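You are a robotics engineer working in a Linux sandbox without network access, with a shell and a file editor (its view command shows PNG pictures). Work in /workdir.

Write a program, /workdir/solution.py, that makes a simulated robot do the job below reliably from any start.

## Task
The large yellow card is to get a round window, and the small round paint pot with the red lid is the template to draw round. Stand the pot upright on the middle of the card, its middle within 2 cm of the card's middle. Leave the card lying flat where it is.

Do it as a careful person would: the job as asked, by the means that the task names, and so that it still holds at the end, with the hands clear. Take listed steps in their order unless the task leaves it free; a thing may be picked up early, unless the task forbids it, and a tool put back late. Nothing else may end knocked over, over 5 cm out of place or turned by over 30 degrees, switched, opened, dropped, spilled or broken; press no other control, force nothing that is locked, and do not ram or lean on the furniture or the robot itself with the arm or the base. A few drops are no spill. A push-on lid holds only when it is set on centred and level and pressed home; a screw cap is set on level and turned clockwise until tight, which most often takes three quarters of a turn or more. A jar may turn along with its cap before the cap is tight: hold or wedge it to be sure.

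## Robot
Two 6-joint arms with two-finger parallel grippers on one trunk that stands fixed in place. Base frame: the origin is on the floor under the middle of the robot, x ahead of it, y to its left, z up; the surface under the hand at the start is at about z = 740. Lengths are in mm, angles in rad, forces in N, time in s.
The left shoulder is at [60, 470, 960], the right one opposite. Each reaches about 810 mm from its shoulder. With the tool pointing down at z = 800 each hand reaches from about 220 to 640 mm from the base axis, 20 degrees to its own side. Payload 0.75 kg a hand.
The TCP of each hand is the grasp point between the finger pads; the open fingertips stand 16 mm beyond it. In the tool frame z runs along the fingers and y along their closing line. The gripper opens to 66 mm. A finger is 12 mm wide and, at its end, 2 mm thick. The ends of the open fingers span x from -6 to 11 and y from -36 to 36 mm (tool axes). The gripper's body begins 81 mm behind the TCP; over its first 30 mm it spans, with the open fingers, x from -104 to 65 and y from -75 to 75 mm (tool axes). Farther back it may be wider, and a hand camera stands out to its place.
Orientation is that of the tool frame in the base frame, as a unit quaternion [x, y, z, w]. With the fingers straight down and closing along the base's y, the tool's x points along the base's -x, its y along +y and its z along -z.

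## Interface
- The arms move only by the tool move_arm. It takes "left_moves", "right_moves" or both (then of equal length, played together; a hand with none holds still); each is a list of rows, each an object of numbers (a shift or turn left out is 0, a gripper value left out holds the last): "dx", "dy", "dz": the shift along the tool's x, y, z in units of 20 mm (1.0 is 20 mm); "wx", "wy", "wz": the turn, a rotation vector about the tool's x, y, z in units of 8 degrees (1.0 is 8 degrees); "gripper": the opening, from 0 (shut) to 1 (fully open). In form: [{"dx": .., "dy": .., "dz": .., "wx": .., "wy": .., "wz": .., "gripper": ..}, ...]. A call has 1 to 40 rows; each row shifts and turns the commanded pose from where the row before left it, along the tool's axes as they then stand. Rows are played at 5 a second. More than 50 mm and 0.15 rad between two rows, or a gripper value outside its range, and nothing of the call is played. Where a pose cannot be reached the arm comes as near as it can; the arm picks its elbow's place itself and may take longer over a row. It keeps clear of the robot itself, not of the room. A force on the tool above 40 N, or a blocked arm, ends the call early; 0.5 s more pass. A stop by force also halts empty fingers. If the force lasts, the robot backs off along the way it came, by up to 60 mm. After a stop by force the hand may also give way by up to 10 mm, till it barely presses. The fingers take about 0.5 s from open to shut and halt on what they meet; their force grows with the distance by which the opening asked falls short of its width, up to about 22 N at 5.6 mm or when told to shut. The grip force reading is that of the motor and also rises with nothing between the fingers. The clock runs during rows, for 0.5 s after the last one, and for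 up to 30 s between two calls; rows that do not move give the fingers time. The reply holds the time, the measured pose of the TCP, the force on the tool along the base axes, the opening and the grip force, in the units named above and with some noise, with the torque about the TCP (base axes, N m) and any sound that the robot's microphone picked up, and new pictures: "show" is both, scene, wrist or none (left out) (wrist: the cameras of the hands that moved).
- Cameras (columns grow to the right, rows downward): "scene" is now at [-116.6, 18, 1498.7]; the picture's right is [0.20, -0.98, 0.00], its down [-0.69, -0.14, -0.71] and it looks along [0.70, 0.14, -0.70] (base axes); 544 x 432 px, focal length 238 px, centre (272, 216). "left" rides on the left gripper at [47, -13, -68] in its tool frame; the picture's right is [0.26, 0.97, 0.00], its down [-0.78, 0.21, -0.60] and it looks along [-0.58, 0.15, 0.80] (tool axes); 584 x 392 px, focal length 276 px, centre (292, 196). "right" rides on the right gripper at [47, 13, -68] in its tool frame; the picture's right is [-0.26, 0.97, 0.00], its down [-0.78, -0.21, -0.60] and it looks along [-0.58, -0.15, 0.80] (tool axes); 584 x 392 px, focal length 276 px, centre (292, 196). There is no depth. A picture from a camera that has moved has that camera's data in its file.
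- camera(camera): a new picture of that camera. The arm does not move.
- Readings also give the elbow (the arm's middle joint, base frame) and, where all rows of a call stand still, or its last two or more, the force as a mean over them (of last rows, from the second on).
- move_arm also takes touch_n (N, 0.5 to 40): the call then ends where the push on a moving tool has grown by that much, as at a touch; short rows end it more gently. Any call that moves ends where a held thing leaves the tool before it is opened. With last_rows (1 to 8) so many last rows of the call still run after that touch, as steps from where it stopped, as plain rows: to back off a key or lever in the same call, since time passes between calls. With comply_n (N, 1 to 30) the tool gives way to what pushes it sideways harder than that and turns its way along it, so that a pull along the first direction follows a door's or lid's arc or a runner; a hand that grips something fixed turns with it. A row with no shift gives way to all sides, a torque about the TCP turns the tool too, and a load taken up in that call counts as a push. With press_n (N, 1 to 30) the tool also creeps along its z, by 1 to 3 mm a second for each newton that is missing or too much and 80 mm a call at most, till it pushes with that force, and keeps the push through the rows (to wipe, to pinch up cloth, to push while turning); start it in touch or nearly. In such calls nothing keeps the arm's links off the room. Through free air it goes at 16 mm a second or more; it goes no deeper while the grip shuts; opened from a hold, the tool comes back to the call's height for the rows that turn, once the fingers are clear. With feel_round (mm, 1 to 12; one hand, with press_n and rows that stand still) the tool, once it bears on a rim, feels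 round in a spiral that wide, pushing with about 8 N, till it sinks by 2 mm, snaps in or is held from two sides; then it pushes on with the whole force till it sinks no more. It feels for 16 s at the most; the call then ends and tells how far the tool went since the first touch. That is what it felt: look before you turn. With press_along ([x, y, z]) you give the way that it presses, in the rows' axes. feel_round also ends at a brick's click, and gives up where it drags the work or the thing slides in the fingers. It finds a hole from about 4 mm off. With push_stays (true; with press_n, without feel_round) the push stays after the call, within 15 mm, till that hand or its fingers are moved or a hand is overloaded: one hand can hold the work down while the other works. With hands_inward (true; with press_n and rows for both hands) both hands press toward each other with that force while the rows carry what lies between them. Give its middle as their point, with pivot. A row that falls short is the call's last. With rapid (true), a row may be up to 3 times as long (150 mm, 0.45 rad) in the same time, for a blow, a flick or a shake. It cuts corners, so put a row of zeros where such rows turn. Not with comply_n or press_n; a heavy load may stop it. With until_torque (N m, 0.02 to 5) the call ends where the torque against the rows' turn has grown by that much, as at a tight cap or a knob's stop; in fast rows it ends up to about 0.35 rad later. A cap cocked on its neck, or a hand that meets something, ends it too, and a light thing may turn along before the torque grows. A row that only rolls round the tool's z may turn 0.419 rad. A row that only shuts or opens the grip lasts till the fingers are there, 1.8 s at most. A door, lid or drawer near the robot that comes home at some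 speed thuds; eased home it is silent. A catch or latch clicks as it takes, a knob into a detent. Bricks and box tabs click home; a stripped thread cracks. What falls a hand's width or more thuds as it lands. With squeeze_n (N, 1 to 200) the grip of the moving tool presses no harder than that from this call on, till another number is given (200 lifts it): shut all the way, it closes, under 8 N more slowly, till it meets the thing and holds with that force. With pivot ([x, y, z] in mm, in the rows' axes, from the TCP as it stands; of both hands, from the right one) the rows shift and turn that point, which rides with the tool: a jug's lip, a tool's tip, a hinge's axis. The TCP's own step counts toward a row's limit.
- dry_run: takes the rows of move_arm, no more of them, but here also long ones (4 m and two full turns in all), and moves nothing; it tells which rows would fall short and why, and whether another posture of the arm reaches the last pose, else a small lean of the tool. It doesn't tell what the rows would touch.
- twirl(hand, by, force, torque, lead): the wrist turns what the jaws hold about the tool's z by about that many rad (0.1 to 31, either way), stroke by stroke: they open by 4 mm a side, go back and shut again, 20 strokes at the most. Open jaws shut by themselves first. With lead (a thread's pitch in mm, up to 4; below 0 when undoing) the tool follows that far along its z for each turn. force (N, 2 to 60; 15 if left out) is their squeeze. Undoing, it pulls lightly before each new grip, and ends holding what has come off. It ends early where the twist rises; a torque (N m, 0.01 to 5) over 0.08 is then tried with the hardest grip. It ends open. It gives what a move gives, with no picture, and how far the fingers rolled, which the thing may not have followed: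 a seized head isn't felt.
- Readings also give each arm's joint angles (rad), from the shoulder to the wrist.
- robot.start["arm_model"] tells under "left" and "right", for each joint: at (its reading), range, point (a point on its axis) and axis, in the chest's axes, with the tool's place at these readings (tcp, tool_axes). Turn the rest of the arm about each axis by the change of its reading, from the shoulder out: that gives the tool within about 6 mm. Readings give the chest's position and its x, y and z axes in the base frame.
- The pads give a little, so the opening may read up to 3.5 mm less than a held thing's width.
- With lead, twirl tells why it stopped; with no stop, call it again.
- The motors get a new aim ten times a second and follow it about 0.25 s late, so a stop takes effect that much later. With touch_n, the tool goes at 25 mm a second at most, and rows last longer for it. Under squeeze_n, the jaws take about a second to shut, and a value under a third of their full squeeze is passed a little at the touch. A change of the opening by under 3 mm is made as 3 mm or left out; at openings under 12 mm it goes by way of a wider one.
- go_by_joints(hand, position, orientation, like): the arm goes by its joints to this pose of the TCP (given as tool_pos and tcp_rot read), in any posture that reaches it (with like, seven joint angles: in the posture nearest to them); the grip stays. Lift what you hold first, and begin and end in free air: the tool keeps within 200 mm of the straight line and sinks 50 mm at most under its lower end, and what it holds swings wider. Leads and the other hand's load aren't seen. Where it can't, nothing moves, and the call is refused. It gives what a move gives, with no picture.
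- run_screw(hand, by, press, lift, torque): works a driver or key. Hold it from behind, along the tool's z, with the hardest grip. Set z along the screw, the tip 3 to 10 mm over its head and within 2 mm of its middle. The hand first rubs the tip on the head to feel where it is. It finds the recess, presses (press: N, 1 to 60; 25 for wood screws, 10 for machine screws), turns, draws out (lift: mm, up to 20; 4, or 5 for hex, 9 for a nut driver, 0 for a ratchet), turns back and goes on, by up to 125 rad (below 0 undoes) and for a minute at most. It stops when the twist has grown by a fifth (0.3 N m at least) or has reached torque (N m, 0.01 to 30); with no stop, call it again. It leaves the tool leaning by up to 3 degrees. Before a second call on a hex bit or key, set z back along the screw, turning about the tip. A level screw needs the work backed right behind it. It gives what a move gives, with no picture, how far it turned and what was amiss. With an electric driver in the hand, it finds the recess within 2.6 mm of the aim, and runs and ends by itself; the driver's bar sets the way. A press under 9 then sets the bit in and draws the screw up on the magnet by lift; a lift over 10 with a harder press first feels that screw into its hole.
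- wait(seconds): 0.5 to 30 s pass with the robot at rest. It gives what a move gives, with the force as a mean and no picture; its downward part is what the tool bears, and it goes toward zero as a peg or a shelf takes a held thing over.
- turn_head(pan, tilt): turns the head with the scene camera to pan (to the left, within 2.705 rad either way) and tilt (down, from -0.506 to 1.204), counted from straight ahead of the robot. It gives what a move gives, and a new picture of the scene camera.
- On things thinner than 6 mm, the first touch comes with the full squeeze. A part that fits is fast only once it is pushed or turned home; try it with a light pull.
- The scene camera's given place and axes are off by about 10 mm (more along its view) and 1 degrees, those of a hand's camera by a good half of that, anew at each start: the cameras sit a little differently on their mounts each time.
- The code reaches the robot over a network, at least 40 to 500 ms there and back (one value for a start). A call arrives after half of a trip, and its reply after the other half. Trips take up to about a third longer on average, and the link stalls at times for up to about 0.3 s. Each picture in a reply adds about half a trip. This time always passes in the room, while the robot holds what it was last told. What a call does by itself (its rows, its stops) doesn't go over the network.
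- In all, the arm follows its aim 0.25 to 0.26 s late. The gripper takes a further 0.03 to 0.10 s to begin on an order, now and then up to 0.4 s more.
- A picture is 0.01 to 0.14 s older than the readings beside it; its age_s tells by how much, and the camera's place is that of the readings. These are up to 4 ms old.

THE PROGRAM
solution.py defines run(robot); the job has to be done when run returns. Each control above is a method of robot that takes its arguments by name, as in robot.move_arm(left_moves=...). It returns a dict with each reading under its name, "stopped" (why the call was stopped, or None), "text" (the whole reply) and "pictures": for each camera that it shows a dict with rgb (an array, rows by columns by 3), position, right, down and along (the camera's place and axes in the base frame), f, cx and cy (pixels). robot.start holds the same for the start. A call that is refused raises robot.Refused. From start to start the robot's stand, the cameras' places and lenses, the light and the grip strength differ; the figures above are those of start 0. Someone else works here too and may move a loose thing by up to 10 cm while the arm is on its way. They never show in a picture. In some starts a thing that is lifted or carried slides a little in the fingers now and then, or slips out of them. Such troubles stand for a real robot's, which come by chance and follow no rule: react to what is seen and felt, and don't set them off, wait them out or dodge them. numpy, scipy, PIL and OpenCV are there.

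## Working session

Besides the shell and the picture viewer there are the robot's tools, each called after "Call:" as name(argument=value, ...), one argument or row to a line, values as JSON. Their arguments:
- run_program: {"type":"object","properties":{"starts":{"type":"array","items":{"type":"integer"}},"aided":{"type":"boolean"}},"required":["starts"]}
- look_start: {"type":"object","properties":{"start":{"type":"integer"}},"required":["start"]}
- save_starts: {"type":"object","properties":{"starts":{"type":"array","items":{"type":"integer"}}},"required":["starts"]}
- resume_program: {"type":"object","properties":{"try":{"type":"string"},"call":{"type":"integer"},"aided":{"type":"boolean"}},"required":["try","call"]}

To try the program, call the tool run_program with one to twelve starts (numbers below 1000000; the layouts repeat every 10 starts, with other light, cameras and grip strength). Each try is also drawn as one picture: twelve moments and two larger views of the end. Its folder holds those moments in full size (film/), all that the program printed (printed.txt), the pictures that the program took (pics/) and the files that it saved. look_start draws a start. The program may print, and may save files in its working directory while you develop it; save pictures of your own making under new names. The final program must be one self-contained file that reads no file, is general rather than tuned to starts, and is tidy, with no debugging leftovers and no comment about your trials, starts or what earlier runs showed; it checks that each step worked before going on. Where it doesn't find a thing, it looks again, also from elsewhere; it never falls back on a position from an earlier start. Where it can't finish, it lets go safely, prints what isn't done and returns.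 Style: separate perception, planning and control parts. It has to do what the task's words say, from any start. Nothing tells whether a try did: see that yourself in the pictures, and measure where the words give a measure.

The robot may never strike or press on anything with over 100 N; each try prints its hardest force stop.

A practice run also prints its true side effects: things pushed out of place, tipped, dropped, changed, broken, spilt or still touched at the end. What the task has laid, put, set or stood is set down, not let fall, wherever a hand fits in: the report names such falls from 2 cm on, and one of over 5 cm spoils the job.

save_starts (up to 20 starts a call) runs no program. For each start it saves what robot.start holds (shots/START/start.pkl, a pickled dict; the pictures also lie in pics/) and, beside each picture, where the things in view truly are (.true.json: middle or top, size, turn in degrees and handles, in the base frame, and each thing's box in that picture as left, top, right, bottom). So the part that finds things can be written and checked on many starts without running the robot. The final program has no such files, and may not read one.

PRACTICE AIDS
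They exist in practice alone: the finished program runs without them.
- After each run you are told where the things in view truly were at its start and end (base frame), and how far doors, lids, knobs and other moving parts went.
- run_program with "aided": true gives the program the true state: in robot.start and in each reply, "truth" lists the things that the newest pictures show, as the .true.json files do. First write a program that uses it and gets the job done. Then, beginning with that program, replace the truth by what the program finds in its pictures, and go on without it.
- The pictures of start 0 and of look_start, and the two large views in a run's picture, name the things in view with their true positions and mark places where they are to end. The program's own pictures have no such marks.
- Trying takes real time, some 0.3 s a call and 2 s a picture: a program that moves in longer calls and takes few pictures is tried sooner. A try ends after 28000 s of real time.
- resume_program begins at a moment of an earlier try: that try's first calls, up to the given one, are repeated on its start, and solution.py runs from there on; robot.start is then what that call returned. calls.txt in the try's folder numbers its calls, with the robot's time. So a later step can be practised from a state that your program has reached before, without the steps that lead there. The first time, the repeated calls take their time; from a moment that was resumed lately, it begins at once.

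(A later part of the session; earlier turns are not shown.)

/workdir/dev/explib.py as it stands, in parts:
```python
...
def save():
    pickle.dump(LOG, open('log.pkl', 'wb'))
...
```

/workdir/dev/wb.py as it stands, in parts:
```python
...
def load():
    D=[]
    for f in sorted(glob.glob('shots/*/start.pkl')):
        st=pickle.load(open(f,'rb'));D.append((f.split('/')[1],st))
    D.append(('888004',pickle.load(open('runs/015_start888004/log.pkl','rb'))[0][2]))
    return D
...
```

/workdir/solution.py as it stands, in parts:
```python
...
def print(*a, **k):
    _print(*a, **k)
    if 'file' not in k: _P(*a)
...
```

```bash
cd /workdir; cp dev/final_v7.py solution.py; md5sum solution.py; python3 - <<'E'
import json,glob
from PIL import Image
d='runs/024_start285716/pics/'
for f in sorted(glob.glob(d+'*left.json'))[-7:]:
    j=json.load(open(f));print(f[-13:],{k:j[k] for k in j if k in('position','time_s','age_s')})
W=Image.new('RGB',(584*3,392))
for k,n in enumerate(('031','035','049')): W.paste(Image.open(d+n+'_left.png').convert('RGB'),(584*k,0))
W.save('dev/z.png')
E
sed -n '/measure_card/,$p' runs/025_start285716/trace.txt | cut -c1-170
```

```text
dc180b7fd08766c09b6a8ce47a80c20f  solution.py
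020_left.json {'position': [364.6, 38.3, 795.9], 'age_s': 0.024}
022_left.json {'position': [365.3, 38.0, 795.7], 'age_s': 0.024}
026_left.json {'position': [364.1, 39.2, 827.1], 'age_s': 0.044}
029_left.json {'position': [482.9, 113.8, 824.6], 'age_s': 0.021}
031_left.json {'position': [570.6, 175.6, 824.5], 'age_s': 0.04}
035_left.json {'position': [571.2, 168.8, 812.3], 'age_s': 0.023}
049_left.json {'position': [505.7, 199.8, 955.7], 'age_s': 0.019}
measure_card [644.1 143.  739.3] [201.9 151.7] moved [-4.3 -5.5  0.2] card-lid [  2.5  -7.9 -65.2] truth ([641.0, 155.0, 807.0], 1)
   #26 move_arm t=39.9 l [644.9, 143.3, 800.5] F [-23.5, 13.5, 2.8] w 48.6 
   #27 move_arm t=40.6 l [643.8, 143.3, 789.1] F [-17.7, 11.1, 5.1] w 48.6 
   #28 move_arm t=41.4 l [644.0, 143.1, 789.1] F [-16.7, 10.5, 4.8] w 48.6 
sight_held_lid [ 1.2  0.8 -3.7] axis [1.5 1.4] truth ([641.0, 149.0, 793.0], 1)
   #29 move_arm t=42.5 l [644.1, 143.0, 786.2] F [-18.1, 9.2, 4.8] w 48.6 
   #30 move_arm t=43.3 l [644.3, 143.2, 783.5] F [-12.8, 6.1, 4.3] w 48.6 
   #31 move_arm t=44.1 l [644.3, 143.0, 779.7] F [-15.7, 8.7, 4.5] w 48.6 
   #32 move_arm t=44.9 l [644.1, 143.0, 777.3] F [-15.8, 8.4, 4.2] w 48.6 
   #33 move_arm t=45.6 l [644.1, 143.0, 774.2] F [-20.2, 11.8, 5.8] w 48.6 
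   #34 move_arm t=46.4 l [645.5, 142.4, 774.3] F [-11.0, 6.2, 6.7] w 48.6 
   #35 move_arm t=47.2 l [646.5, 141.9, 774.2] F [-7.4, 3.2, 7.8] w 48.6 
   #36 move_arm t=48.0 l [646.4, 142.0, 774.0] F [0.1, -0.1, 1.9] w 48.6 
   #37 move_arm t=49.2 l [646.2, 142.1, 773.8] F [-5.5, 4.1, 1.0] w 65.6 
   #38 move_arm t=51.1 l [646.0, 142.6, 828.6] F [8.6, -4.1, -8.2] w 65.6 
   #39 move_arm t=52.9 l [575.9, 180.6, 912.6] F [19.7, -12.4, -1.6] w 65.6 
   #40 move_arm t=53.7 l [575.4, 181.0, 912.3] F [20.7, -11.9, -2.2] w 65.6 
sight_pot [-18.7   7.5 166.6] base [651.1 151.9 765.4] skew [-1.3  0.7  0.5] truth ([642.0, 148.0, 779.0], 0)
   #41 move_arm t=57.5 l [301.0, 369.1, 1025.1] F [12.1, -6.9, 3.3] w 65.6 
   #42 turn_head t=58.5 l [300.6, 369.3, 1024.9] F [11.4, -4.8, 2.7] w 65.6 
find_pot [649.7 163.3 776. ] truth None
find_card [652.9 162.5 740. ] [202.5 152. ] truth None
Done: the pot stands upright on the card, 3 mm from its middle.
```

View /workdir/dev/z.png

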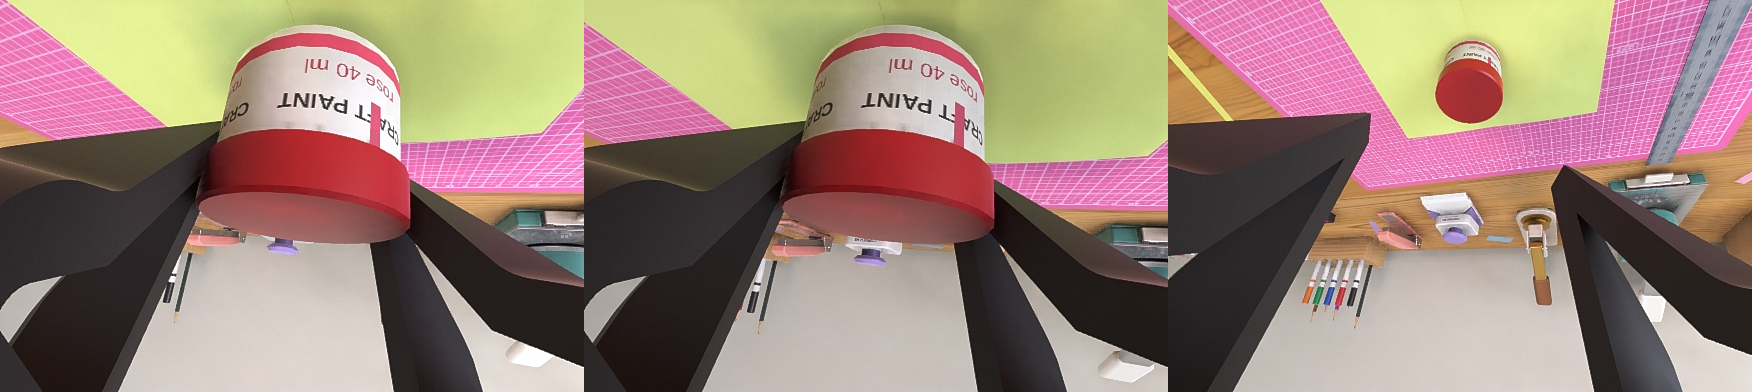

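```bash
cd /workdir; cat > solution.py <<'E'
def run(robot):
    s = robot.start
    print(s["left_tool_pos"], s["left_contact_force"], s["left_width"])
E
```

```text
(no output)
```

Call:
resume_program(
  try="024_start285716",
  call=36,
  aided=true,
)

```text
start 285716: the program ran to its end; ended at 49 s after 0 calls; force stops 0; side effects: paint pot is still touched; paint pot/cap is still touched; picture: runs/026_start285716/film.png
truly, at the start (base frame, mm): paint pot middle [430.0, 10.0, 760.0], turned -90.0 degrees; perforated card middle [643.0, 146.0, 744.0], its own corners [[572.0, 249.0, 742.0], [564.0, 50.0, 742.0], [714.0, 44.0, 742.0], [722.0, 243.0, 742.0]], 100% lying open; paint pot lid middle [430.0, 10.0, 776.0], turned -90.0 degrees; steel ruler middle [651.0, 321.0, 742.0], turned 179.0 degrees; cutting mat middle [650.0, 150.0, 741.0], turned -90.0 degrees; paper strip middle [550.0, -114.0, 740.0], its own corners [[452.0, -78.0, 740.0], [645.0, -160.0, 740.0], [649.0, -151.0, 740.0], [456.0, -69.0, 740.0]], 100% lying open; perforated card middle [545.0, 585.0, 742.0], its own corners [[467.0, 682.0, 740.0], [474.0, 483.0, 740.0], [623.0, 488.0, 740.0], [616.0, 687.0, 740.0]], 100% lying open; paper folding stick middle [535.0, -225.0, 743.0], turned -4.0 degrees; postcard middle [705.0, 570.0, 740.0], its own corners [[667.0, 651.0, 740.0], [644.0, 505.0, 742.0], [743.0, 489.0, 740.0], [766.0, 635.0, 740.0]], 100% lying open; glue stick cap middle [655.0, -215.0, 816.0], turned -90.0 degrees; wooden gift tag middle [515.0, -350.0, 741.0], turned -96.0 degrees; glue stick middle [655.0, -215.0, 778.0], turned -90.0 degrees; paper scrap middle [845.0, 435.0, 741.0], its own corners [[810.0, 449.0, 740.0], [873.0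, 409.0, 742.0], [880.0, 421.0, 742.0], [817.0, 461.0, 740.0]], 100% lying open
truly, at the end (base frame, mm): paint pot middle [643.0, 148.0, 762.0], turned -84.0 degrees; perforated card middle [643.0, 146.0, 744.0], its own corners [[572.0, 249.0, 742.0], [564.0, 50.0, 742.0], [714.0, 44.0, 742.0], [722.0, 243.0, 742.0]], 100% lying open; cutting mat middle [650.0, 150.0, 741.0], turned -90.0 degrees; steel ruler middle [651.0, 321.0, 742.0], turned 179.0 degrees; corner rounder middle [888.0, 40.0, 755.0], turned -90.0 degrees; paper strip middle [550.0, -114.0, 740.0], its own corners [[452.0, -78.0, 740.0], [645.0, -160.0, 740.0], [649.0, -151.0, 740.0], [456.0, -69.0, 740.0]], 100% lying open; corner rounder button middle [908.0, 40.0, 779.0], slid to -0.0 (shut 0.0, open 8.0); embosser upper die middle [935.0, 170.0, 767.0], slid to -0.0 (shut 0.0, open 4.0); punch drawer middle [889.0, 320.0, 748.0], slid to 0.0 (shut 0.0, open 92.0); circle punch ram middle [915.0, 320.0, 777.0], slid to -0.0 (shut 0.0, open 4.0); seal embosser middle [976.0, 170.0, 774.0], turned -90.0 degrees; embosser lever middle [979.0, 170.0, 835.0], turned to -0.0 degrees (shut 0.0, open 28.0); paper scrap middle [845.0, 435.0, 741.0], its own corners [[810.0, 449.0, 740.0], [873.0, 409.0, 742.0], [880.0, 421.0, 742.0], [817.0, 461.0, 740.0]], 100% lying open; wooden gift tag middle [515.0, -350.0, 741.0], turned -96.0 degrees; circle punch middle [947.0, 320.0, 781.0], turned -90.0 degrees; glue stick middle [655.0, -215.0, 778.0], turned -90.0 degrees
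truly, parts that move: corner rounder button slides from 0 (shut) to 8 (open) mm: -0 at the start, -0 to -0 on the way, -0 at the end; embosser upper die slides from 0 (shut) to 4 (open) mm: -0 at the start, -0 to -0 on the way, -0 at the end; punch drawer slides from 0 (shut) to 92 (open) mm: 0 at the start, 0 to 0 on the way, 0 at the end; circle punch ram slides from 0 (shut) to 4 (open) mm: -0 at the start, -0 to -0 on the way, -0 at the end; embosser lever turns from 0 (shut) to 28 (open) degrees: -0 at the start, -0 to -0 on the way, -0 at the end
[648.1, 140.8, 770.7] [-19.9, 11.7, 10.0] 47.6
```

Call:
resume_program(
  try="024_start285716",
  call=38,
  aided=true,
)

```text
start 285716: the program ran to its end; ended at 51 s after 0 calls; force stops 0; side effects: none; picture: runs/027_start285716/film.png
truly, at the start (base frame, mm): paint pot middle [430.0, 10.0, 760.0], turned -90.0 degrees; perforated card middle [643.0, 146.0, 744.0], its own corners [[572.0, 249.0, 742.0], [564.0, 50.0, 742.0], [714.0, 44.0, 742.0], [722.0, 243.0, 742.0]], 100% lying open; paint pot lid middle [430.0, 10.0, 776.0], turned -90.0 degrees; steel ruler middle [651.0, 321.0, 742.0], turned 179.0 degrees; cutting mat middle [650.0, 150.0, 741.0], turned -90.0 degrees; paper strip middle [550.0, -114.0, 740.0], its own corners [[452.0, -78.0, 740.0], [645.0, -160.0, 740.0], [649.0, -151.0, 740.0], [456.0, -69.0, 740.0]], 100% lying open; perforated card middle [545.0, 585.0, 742.0], its own corners [[467.0, 682.0, 740.0], [474.0, 483.0, 740.0], [623.0, 488.0, 740.0], [616.0, 687.0, 740.0]], 100% lying open; paper folding stick middle [535.0, -225.0, 743.0], turned -4.0 degrees; postcard middle [705.0, 570.0, 740.0], its own corners [[667.0, 651.0, 740.0], [644.0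, 505.0, 742.0], [743.0, 489.0, 740.0], [766.0, 635.0, 740.0]], 100% lying open; glue stick cap middle [655.0, -215.0, 816.0], turned -90.0 degrees; wooden gift tag middle [515.0, -350.0, 741.0], turned -96.0 degrees; glue stick middle [655.0, -215.0, 778.0], turned -90.0 degrees; paper scrap middle [845.0, 435.0, 741.0], its own corners [[810.0, 449.0, 740.0], [873.0, 409.0, 742.0], [880.0, 421.0, 742.0], [817.0, 461.0, 740.0]], 100% lying open
truly, at the end (base frame, mm): paint pot middle [643.0, 147.0, 762.0], turned -84.0 degrees; perforated card middle [641.0, 151.0, 743.0], its own corners [[570.0, 255.0, 742.0], [562.0, 55.0, 742.0], [712.0, 48.0, 742.0], [720.0, 248.0, 742.0]], 100% lying open; paint pot lid middle [643.0, 147.0, 779.0], turned -84.0 degrees; cutting mat middle [650.0, 150.0, 741.0], turned -90.0 degrees; steel ruler middle [651.0, 321.0, 742.0], turned 179.0 degrees; corner rounder middle [888.0, 40.0, 755.0], turned -90.0 degrees; paper strip middle [550.0, -114.0, 740.0], its own corners [[452.0, -78.0, 740.0], [645.0, -160.0, 740.0], [649.0, -151.0, 740.0], [456.0, -69.0, 740.0]], 100% lying open; corner rounder button middle [908.0, 40.0, 779.0], slid to -0.0 (shut 0.0, open 8.0); punch drawer middle [889.0, 320.0, 748.0], slid to 0.0 (shut 0.0, open 92.0); seal embosser middle [976.0, 170.0, 774.0], turned -90.0 degrees; embosser lever middle [979.0, 170.0, 835.0], turned to -0.0 degrees (shut 0.0, open 28.0); paper scrap middle [845.0, 435.0, 741.0], its own corners [[810.0, 449.0, 740.0], [873.0, 409.0, 742.0], [880.0, 421.0, 742.0], [817.0, 461.0, 740.0]], 100% lying open; glue stick middle [655.0, -215.0, 778.0], turned -90.0 degrees; wooden gift tag middle [515.0, -350.0, 741.0], turned -96.0 degrees; circle punch middle [947.0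, 320.0, 781.0], turned -90.0 degrees; glue stick cap middle [655.0, -215.0, 816.0], turned -90.0 degrees
truly, parts that move: corner rounder button slides from 0 (shut) to 8 (open) mm: -0 at the start, -0 to -0 on the way, -0 at the end; punch drawer slides from 0 (shut) to 92 (open) mm: 0 at the start, 0 to 0 on the way, 0 at the end; embosser lever turns from 0 (shut) to 28 (open) degrees: -0 at the start, -0 to -0 on the way, -0 at the end
[647.8, 140.1, 770.6] [-5.3, 3.6, 1.8] 65.6
```

```bash
cd /workdir; cp dev/final_v7.py solution.py; md5sum solution.py
```

```text
dc180b7fd08766c09b6a8ce47a80c20f  solution.py
```

Call:
run_program(
  starts=[396827,407938,518049],
)

```text
start 396827: the program ran to its end; ended at 55 s after 41 calls; force stops 0; side effects: none; picture: runs/028_start396827/film.png
truly, at the start (base frame, mm): paint pot middle [380.0, 10.0, 760.0], turned -90.0 degrees; perforated card middle [593.0, 146.0, 744.0], its own corners [[522.0, 249.0, 742.0], [514.0, 50.0, 742.0], [664.0, 44.0, 742.0], [672.0, 243.0, 742.0]], 100% lying open; paint pot lid middle [380.0, 10.0, 776.0], turned -90.0 degrees; steel ruler middle [601.0, 321.0, 742.0], turned 179.0 degrees; cutting mat middle [600.0, 150.0, 741.0], turned -90.0 degrees; paper strip middle [500.0, -114.0, 740.0], its own corners [[402.0, -78.0, 740.0], [595.0, -160.0, 740.0], [599.0, -151.0, 740.0], [406.0, -69.0, 740.0]], 100% lying open; paper folding stick middle [485.0, -225.0, 743.0], turned -4.0 degrees; perforated card middle [495.0, 585.0, 742.0], its own corners [[417.0, 682.0, 740.0], [424.0, 483.0, 740.0], [573.0, 488.0, 740.0], [566.0, 687.0, 740.0]], 100% lying open; glue stick cap middle [605.0, -215.0, 816.0], turned -90.0 degrees; glue stick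 middle [605.0, -215.0, 778.0], turned -90.0 degrees
truly, at the end (base frame, mm): paint pot middle [594.0, 144.0, 762.0], turned -64.0 degrees; perforated card middle [594.0, 146.0, 743.0], its own corners [[523.0, 248.0, 742.0], [515.0, 49.0, 742.0], [665.0, 43.0, 742.0], [673.0, 243.0, 742.0]], 100% lying open; wooden gift tag middle [465.0, -350.0, 741.0], turned -96.0 degrees; wooden gift tag middle [460.0, -445.0, 741.0], turned -85.0 degrees; paper folding stick middle [485.0, -225.0, 743.0], turned -4.0 degrees; glue stick cap middle [605.0, -215.0, 816.0], turned -90.0 degrees; perforated card middle [495.0, 585.0, 742.0], its own corners [[417.0, 682.0, 740.0], [424.0, 483.0, 740.0], [573.0, 488.0, 740.0], [566.0, 687.0, 740.0]], 100% lying open; wooden plaque middle [590.0, -415.0, 743.0], turned -86.0 degrees; steel ruler middle [601.0, 321.0, 742.0], turned 179.0 degrees; eraser middle [600.0, -290.0, 745.0], turned -22.0 degrees; glue stick middle [605.0, -215.0, 778.0], turned -90.0 degrees; paper strip middle [500.0, -114.0, 740.0], its own corners [[402.0, -78.0, 740.0], [595.0, -160.0, 740.0], [599.0, -151.0, 740.0], [406.0, -69.0, 740.0]], 100% lying open; green-backed scouring sponge middle [580.0, -575.0, 756.0]; paint pot lid middle [594.0, 144.0, 779.0], turned -64.0 degrees
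truly, parts that move: corner rounder button slides from 0 (shut) to 8 (open) mm: -0 at the start, -0 to -0 on the way, -0 at the end; embosser upper die slides from 0 (shut) to 4 (open) mm: -0 at the start, -0 to -0 on the way, -0 at the end; punch drawer slides from 0 (shut) to 92 (open) mm: 0 at the start, 0 to 0 on the way, 0 at the end; embosser lever turns from 0 (shut) to 28 (open) degrees: -0 at the start, -0 to -0 on the way, -0 at the end; circle punch ram slides from 0 (shut) to 4 (open) mm: -0 at the start, -0 to -0 on the way, -0 at the end
Done: the pot stands upright on the card, 2 mm from its middle.

start 407938: the program ran to its end; ended at 67 s after 41 calls; force stops 0; side effects: none; picture: runs/028_start407938/film.png
truly, at the start (base frame, mm): paint pot middle [380.0, -40.0, 760.0], turned -90.0 degrees; perforated card middle [593.0, 96.0, 744.0], its own corners [[522.0, 199.0, 742.0], [514.0, -1.0, 742.0], [664.0, -7.0, 742.0], [672.0, 193.0, 742.0]], 100% lying open; paint pot lid middle [380.0, -40.0, 776.0], turned -90.0 degrees; paper strip middle [500.0, -164.0, 740.0], its own corners [[402.0, -128.0, 740.0], [595.0, -210.0, 740.0], [599.0, -201.0, 740.0], [406.0, -119.0, 740.0]], 100% lying open; cutting mat middle [600.0, 100.0, 741.0], turned -90.0 degrees; steel ruler middle [601.0, 271.0, 742.0], turned 179.0 degrees; paper folding stick middle [485.0, -275.0, 743.0], turned -4.0 degrees; glue stick cap middle [605.0, -265.0, 816.0], turned -90.0 degrees; glue stick middle [605.0, -265.0, 778.0], turned -90.0 degrees; wooden gift tag middle [465.0, -400.0, 741.0], turned -96.0 degrees; perforated card middle [495.0, 535.0, 742.0], its own corners [[417.0, 632.0, 740.0], [424.0, 432.0, 740.0], [574.0, 438.0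, 740.0], [567.0, 637.0, 740.0]], 100% lying open; eraser middle [600.0, -340.0, 745.0], turned -22.0 degrees
truly, at the end (base frame, mm): paint pot middle [594.0, 98.0, 762.0], turned -73.0 degrees; perforated card middle [593.0, 96.0, 743.0], its own corners [[522.0, 199.0, 742.0], [513.0, 0.0, 742.0], [663.0, -7.0, 742.0], [672.0, 193.0, 742.0]], 100% lying open; wooden gift tag middle [465.0, -400.0, 741.0], turned -96.0 degrees; paper folding stick middle [485.0, -275.0, 743.0], turned -4.0 degrees; wooden gift tag middle [460.0, -495.0, 741.0], turned -85.0 degrees; perforated card middle [495.0, 535.0, 742.0], its own corners [[417.0, 632.0, 740.0], [424.0, 432.0, 740.0], [574.0, 438.0, 740.0], [567.0, 637.0, 740.0]], 100% lying open; glue stick cap middle [605.0, -265.0, 816.0], turned -90.0 degrees; paper strip middle [500.0, -164.0, 740.0], its own corners [[402.0, -128.0, 740.0], [595.0, -210.0, 740.0], [599.0, -201.0, 740.0], [406.0, -119.0, 740.0]], 100% lying open; glue stick middle [605.0, -265.0, 778.0], turned -90.0 degrees; eraser middle [600.0, -340.0, 745.0], turned -22.0 degrees; wooden plaque middle [590.0, -465.0, 743.0], turned -86.0 degrees; steel ruler middle [601.0, 271.0, 742.0], turned 179.0 degrees
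truly, parts that move: corner rounder button slides from 0 (shut) to 8 (open) mm: -0 at the start, -0 to -0 on the way, -0 at the end; punch drawer slides from 0 (shut) to 92 (open) mm: 0 at the start, 0 to 0 on the way, 0 at the end; embosser lever turns from 0 (shut) to 28 (open) degrees: -0 at the start, -0 to -0 on the way, -0 at the end; embosser upper die slides from 0 (shut) to 4 (open) mm: -0 at the start, -0 to -0 on the way, -0 at the end; circle punch ram slides from 0 (shut) to 4 (open) mm: -0 at the start, -0 to -0 on the way, -0 at the end
Done: the pot stands upright on the card, 1 mm from its middle.

start 518049: the program ran to its end; ended at 58 s after 42 calls; force stops 0; side effects: none; picture: runs/028_start518049/film.png
truly, at the start (base frame, mm): paint pot middle [430.0, 10.0, 760.0], turned -90.0 degrees; perforated card middle [643.0, 146.0, 744.0], its own corners [[572.0, 249.0, 742.0], [564.0, 50.0, 742.0], [714.0, 44.0, 742.0], [722.0, 243.0, 742.0]], 100% lying open; paint pot lid middle [430.0, 10.0, 776.0], turned -90.0 degrees; paper strip middle [550.0, -114.0, 740.0], its own corners [[452.0, -78.0, 740.0], [645.0, -160.0, 740.0], [649.0, -151.0, 740.0], [456.0, -69.0, 740.0]], 100% lying open; paper folding stick middle [535.0, -225.0, 743.0], turned -4.0 degrees; cutting mat middle [650.0, 150.0, 741.0], turned -90.0 degrees; steel ruler middle [651.0, 321.0, 742.0], turned 179.0 degrees
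truly, at the end (base frame, mm): paint pot middle [644.0, 146.0, 762.0], turned -82.0 degrees; perforated card middle [644.0, 145.0, 743.0], its own corners [[573.0, 248.0, 742.0], [566.0, 48.0, 742.0], [716.0, 43.0, 742.0], [723.0, 243.0, 742.0]], 100% lying open; wooden gift tag middle [515.0, -350.0, 741.0], turned -96.0 degrees; wooden gift tag middle [510.0, -445.0, 741.0], turned -85.0 degrees; paper folding stick middle [535.0, -225.0, 743.0], turned -4.0 degrees; perforated card middle [545.0, 585.0, 742.0], its own corners [[467.0, 682.0, 740.0], [474.0, 483.0, 740.0], [623.0, 488.0, 740.0], [616.0, 687.0, 740.0]], 100% lying open; glue stick cap middle [655.0, -215.0, 816.0], turned -90.0 degrees; wooden plaque middle [640.0, -415.0, 743.0], turned -86.0 degrees
truly, parts that move: corner rounder button slides from 0 (shut) to 8 (open) mm: -0 at the start, -0 to -0 on the way, -0 at the end; embosser upper die slides from 0 (shut) to 4 (open) mm: -0 at the start, -0 to -0 on the way, -0 at the end; punch drawer slides from 0 (shut) to 92 (open) mm: 0 at the start, 0 to 0 on the way, 0 at the end; embosser lever turns from 0 (shut) to 28 (open) degrees: -0 at the start, -0 to -0 on the way, -0 at the end; circle punch ram slides from 0 (shut) to 4 (open) mm: -0 at the start, -0 to -0 on the way, -0 at the end
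Done: the pot stands upright on the card, 3 mm from its middle.
```

```bash
cd /workdir; md5sum solution.py runs/023_start130570/solution.py runs/024_start285716/solution.py; wc -l solution.py
```

```text
dc180b7fd08766c09b6a8ce47a80c20f  solution.py
dc180b7fd08766c09b6a8ce47a80c20f  runs/023_start130570/solution.py
dc180b7fd08766c09b6a8ce47a80c20f  runs/024_start285716/solution.py
872 solution.py
```

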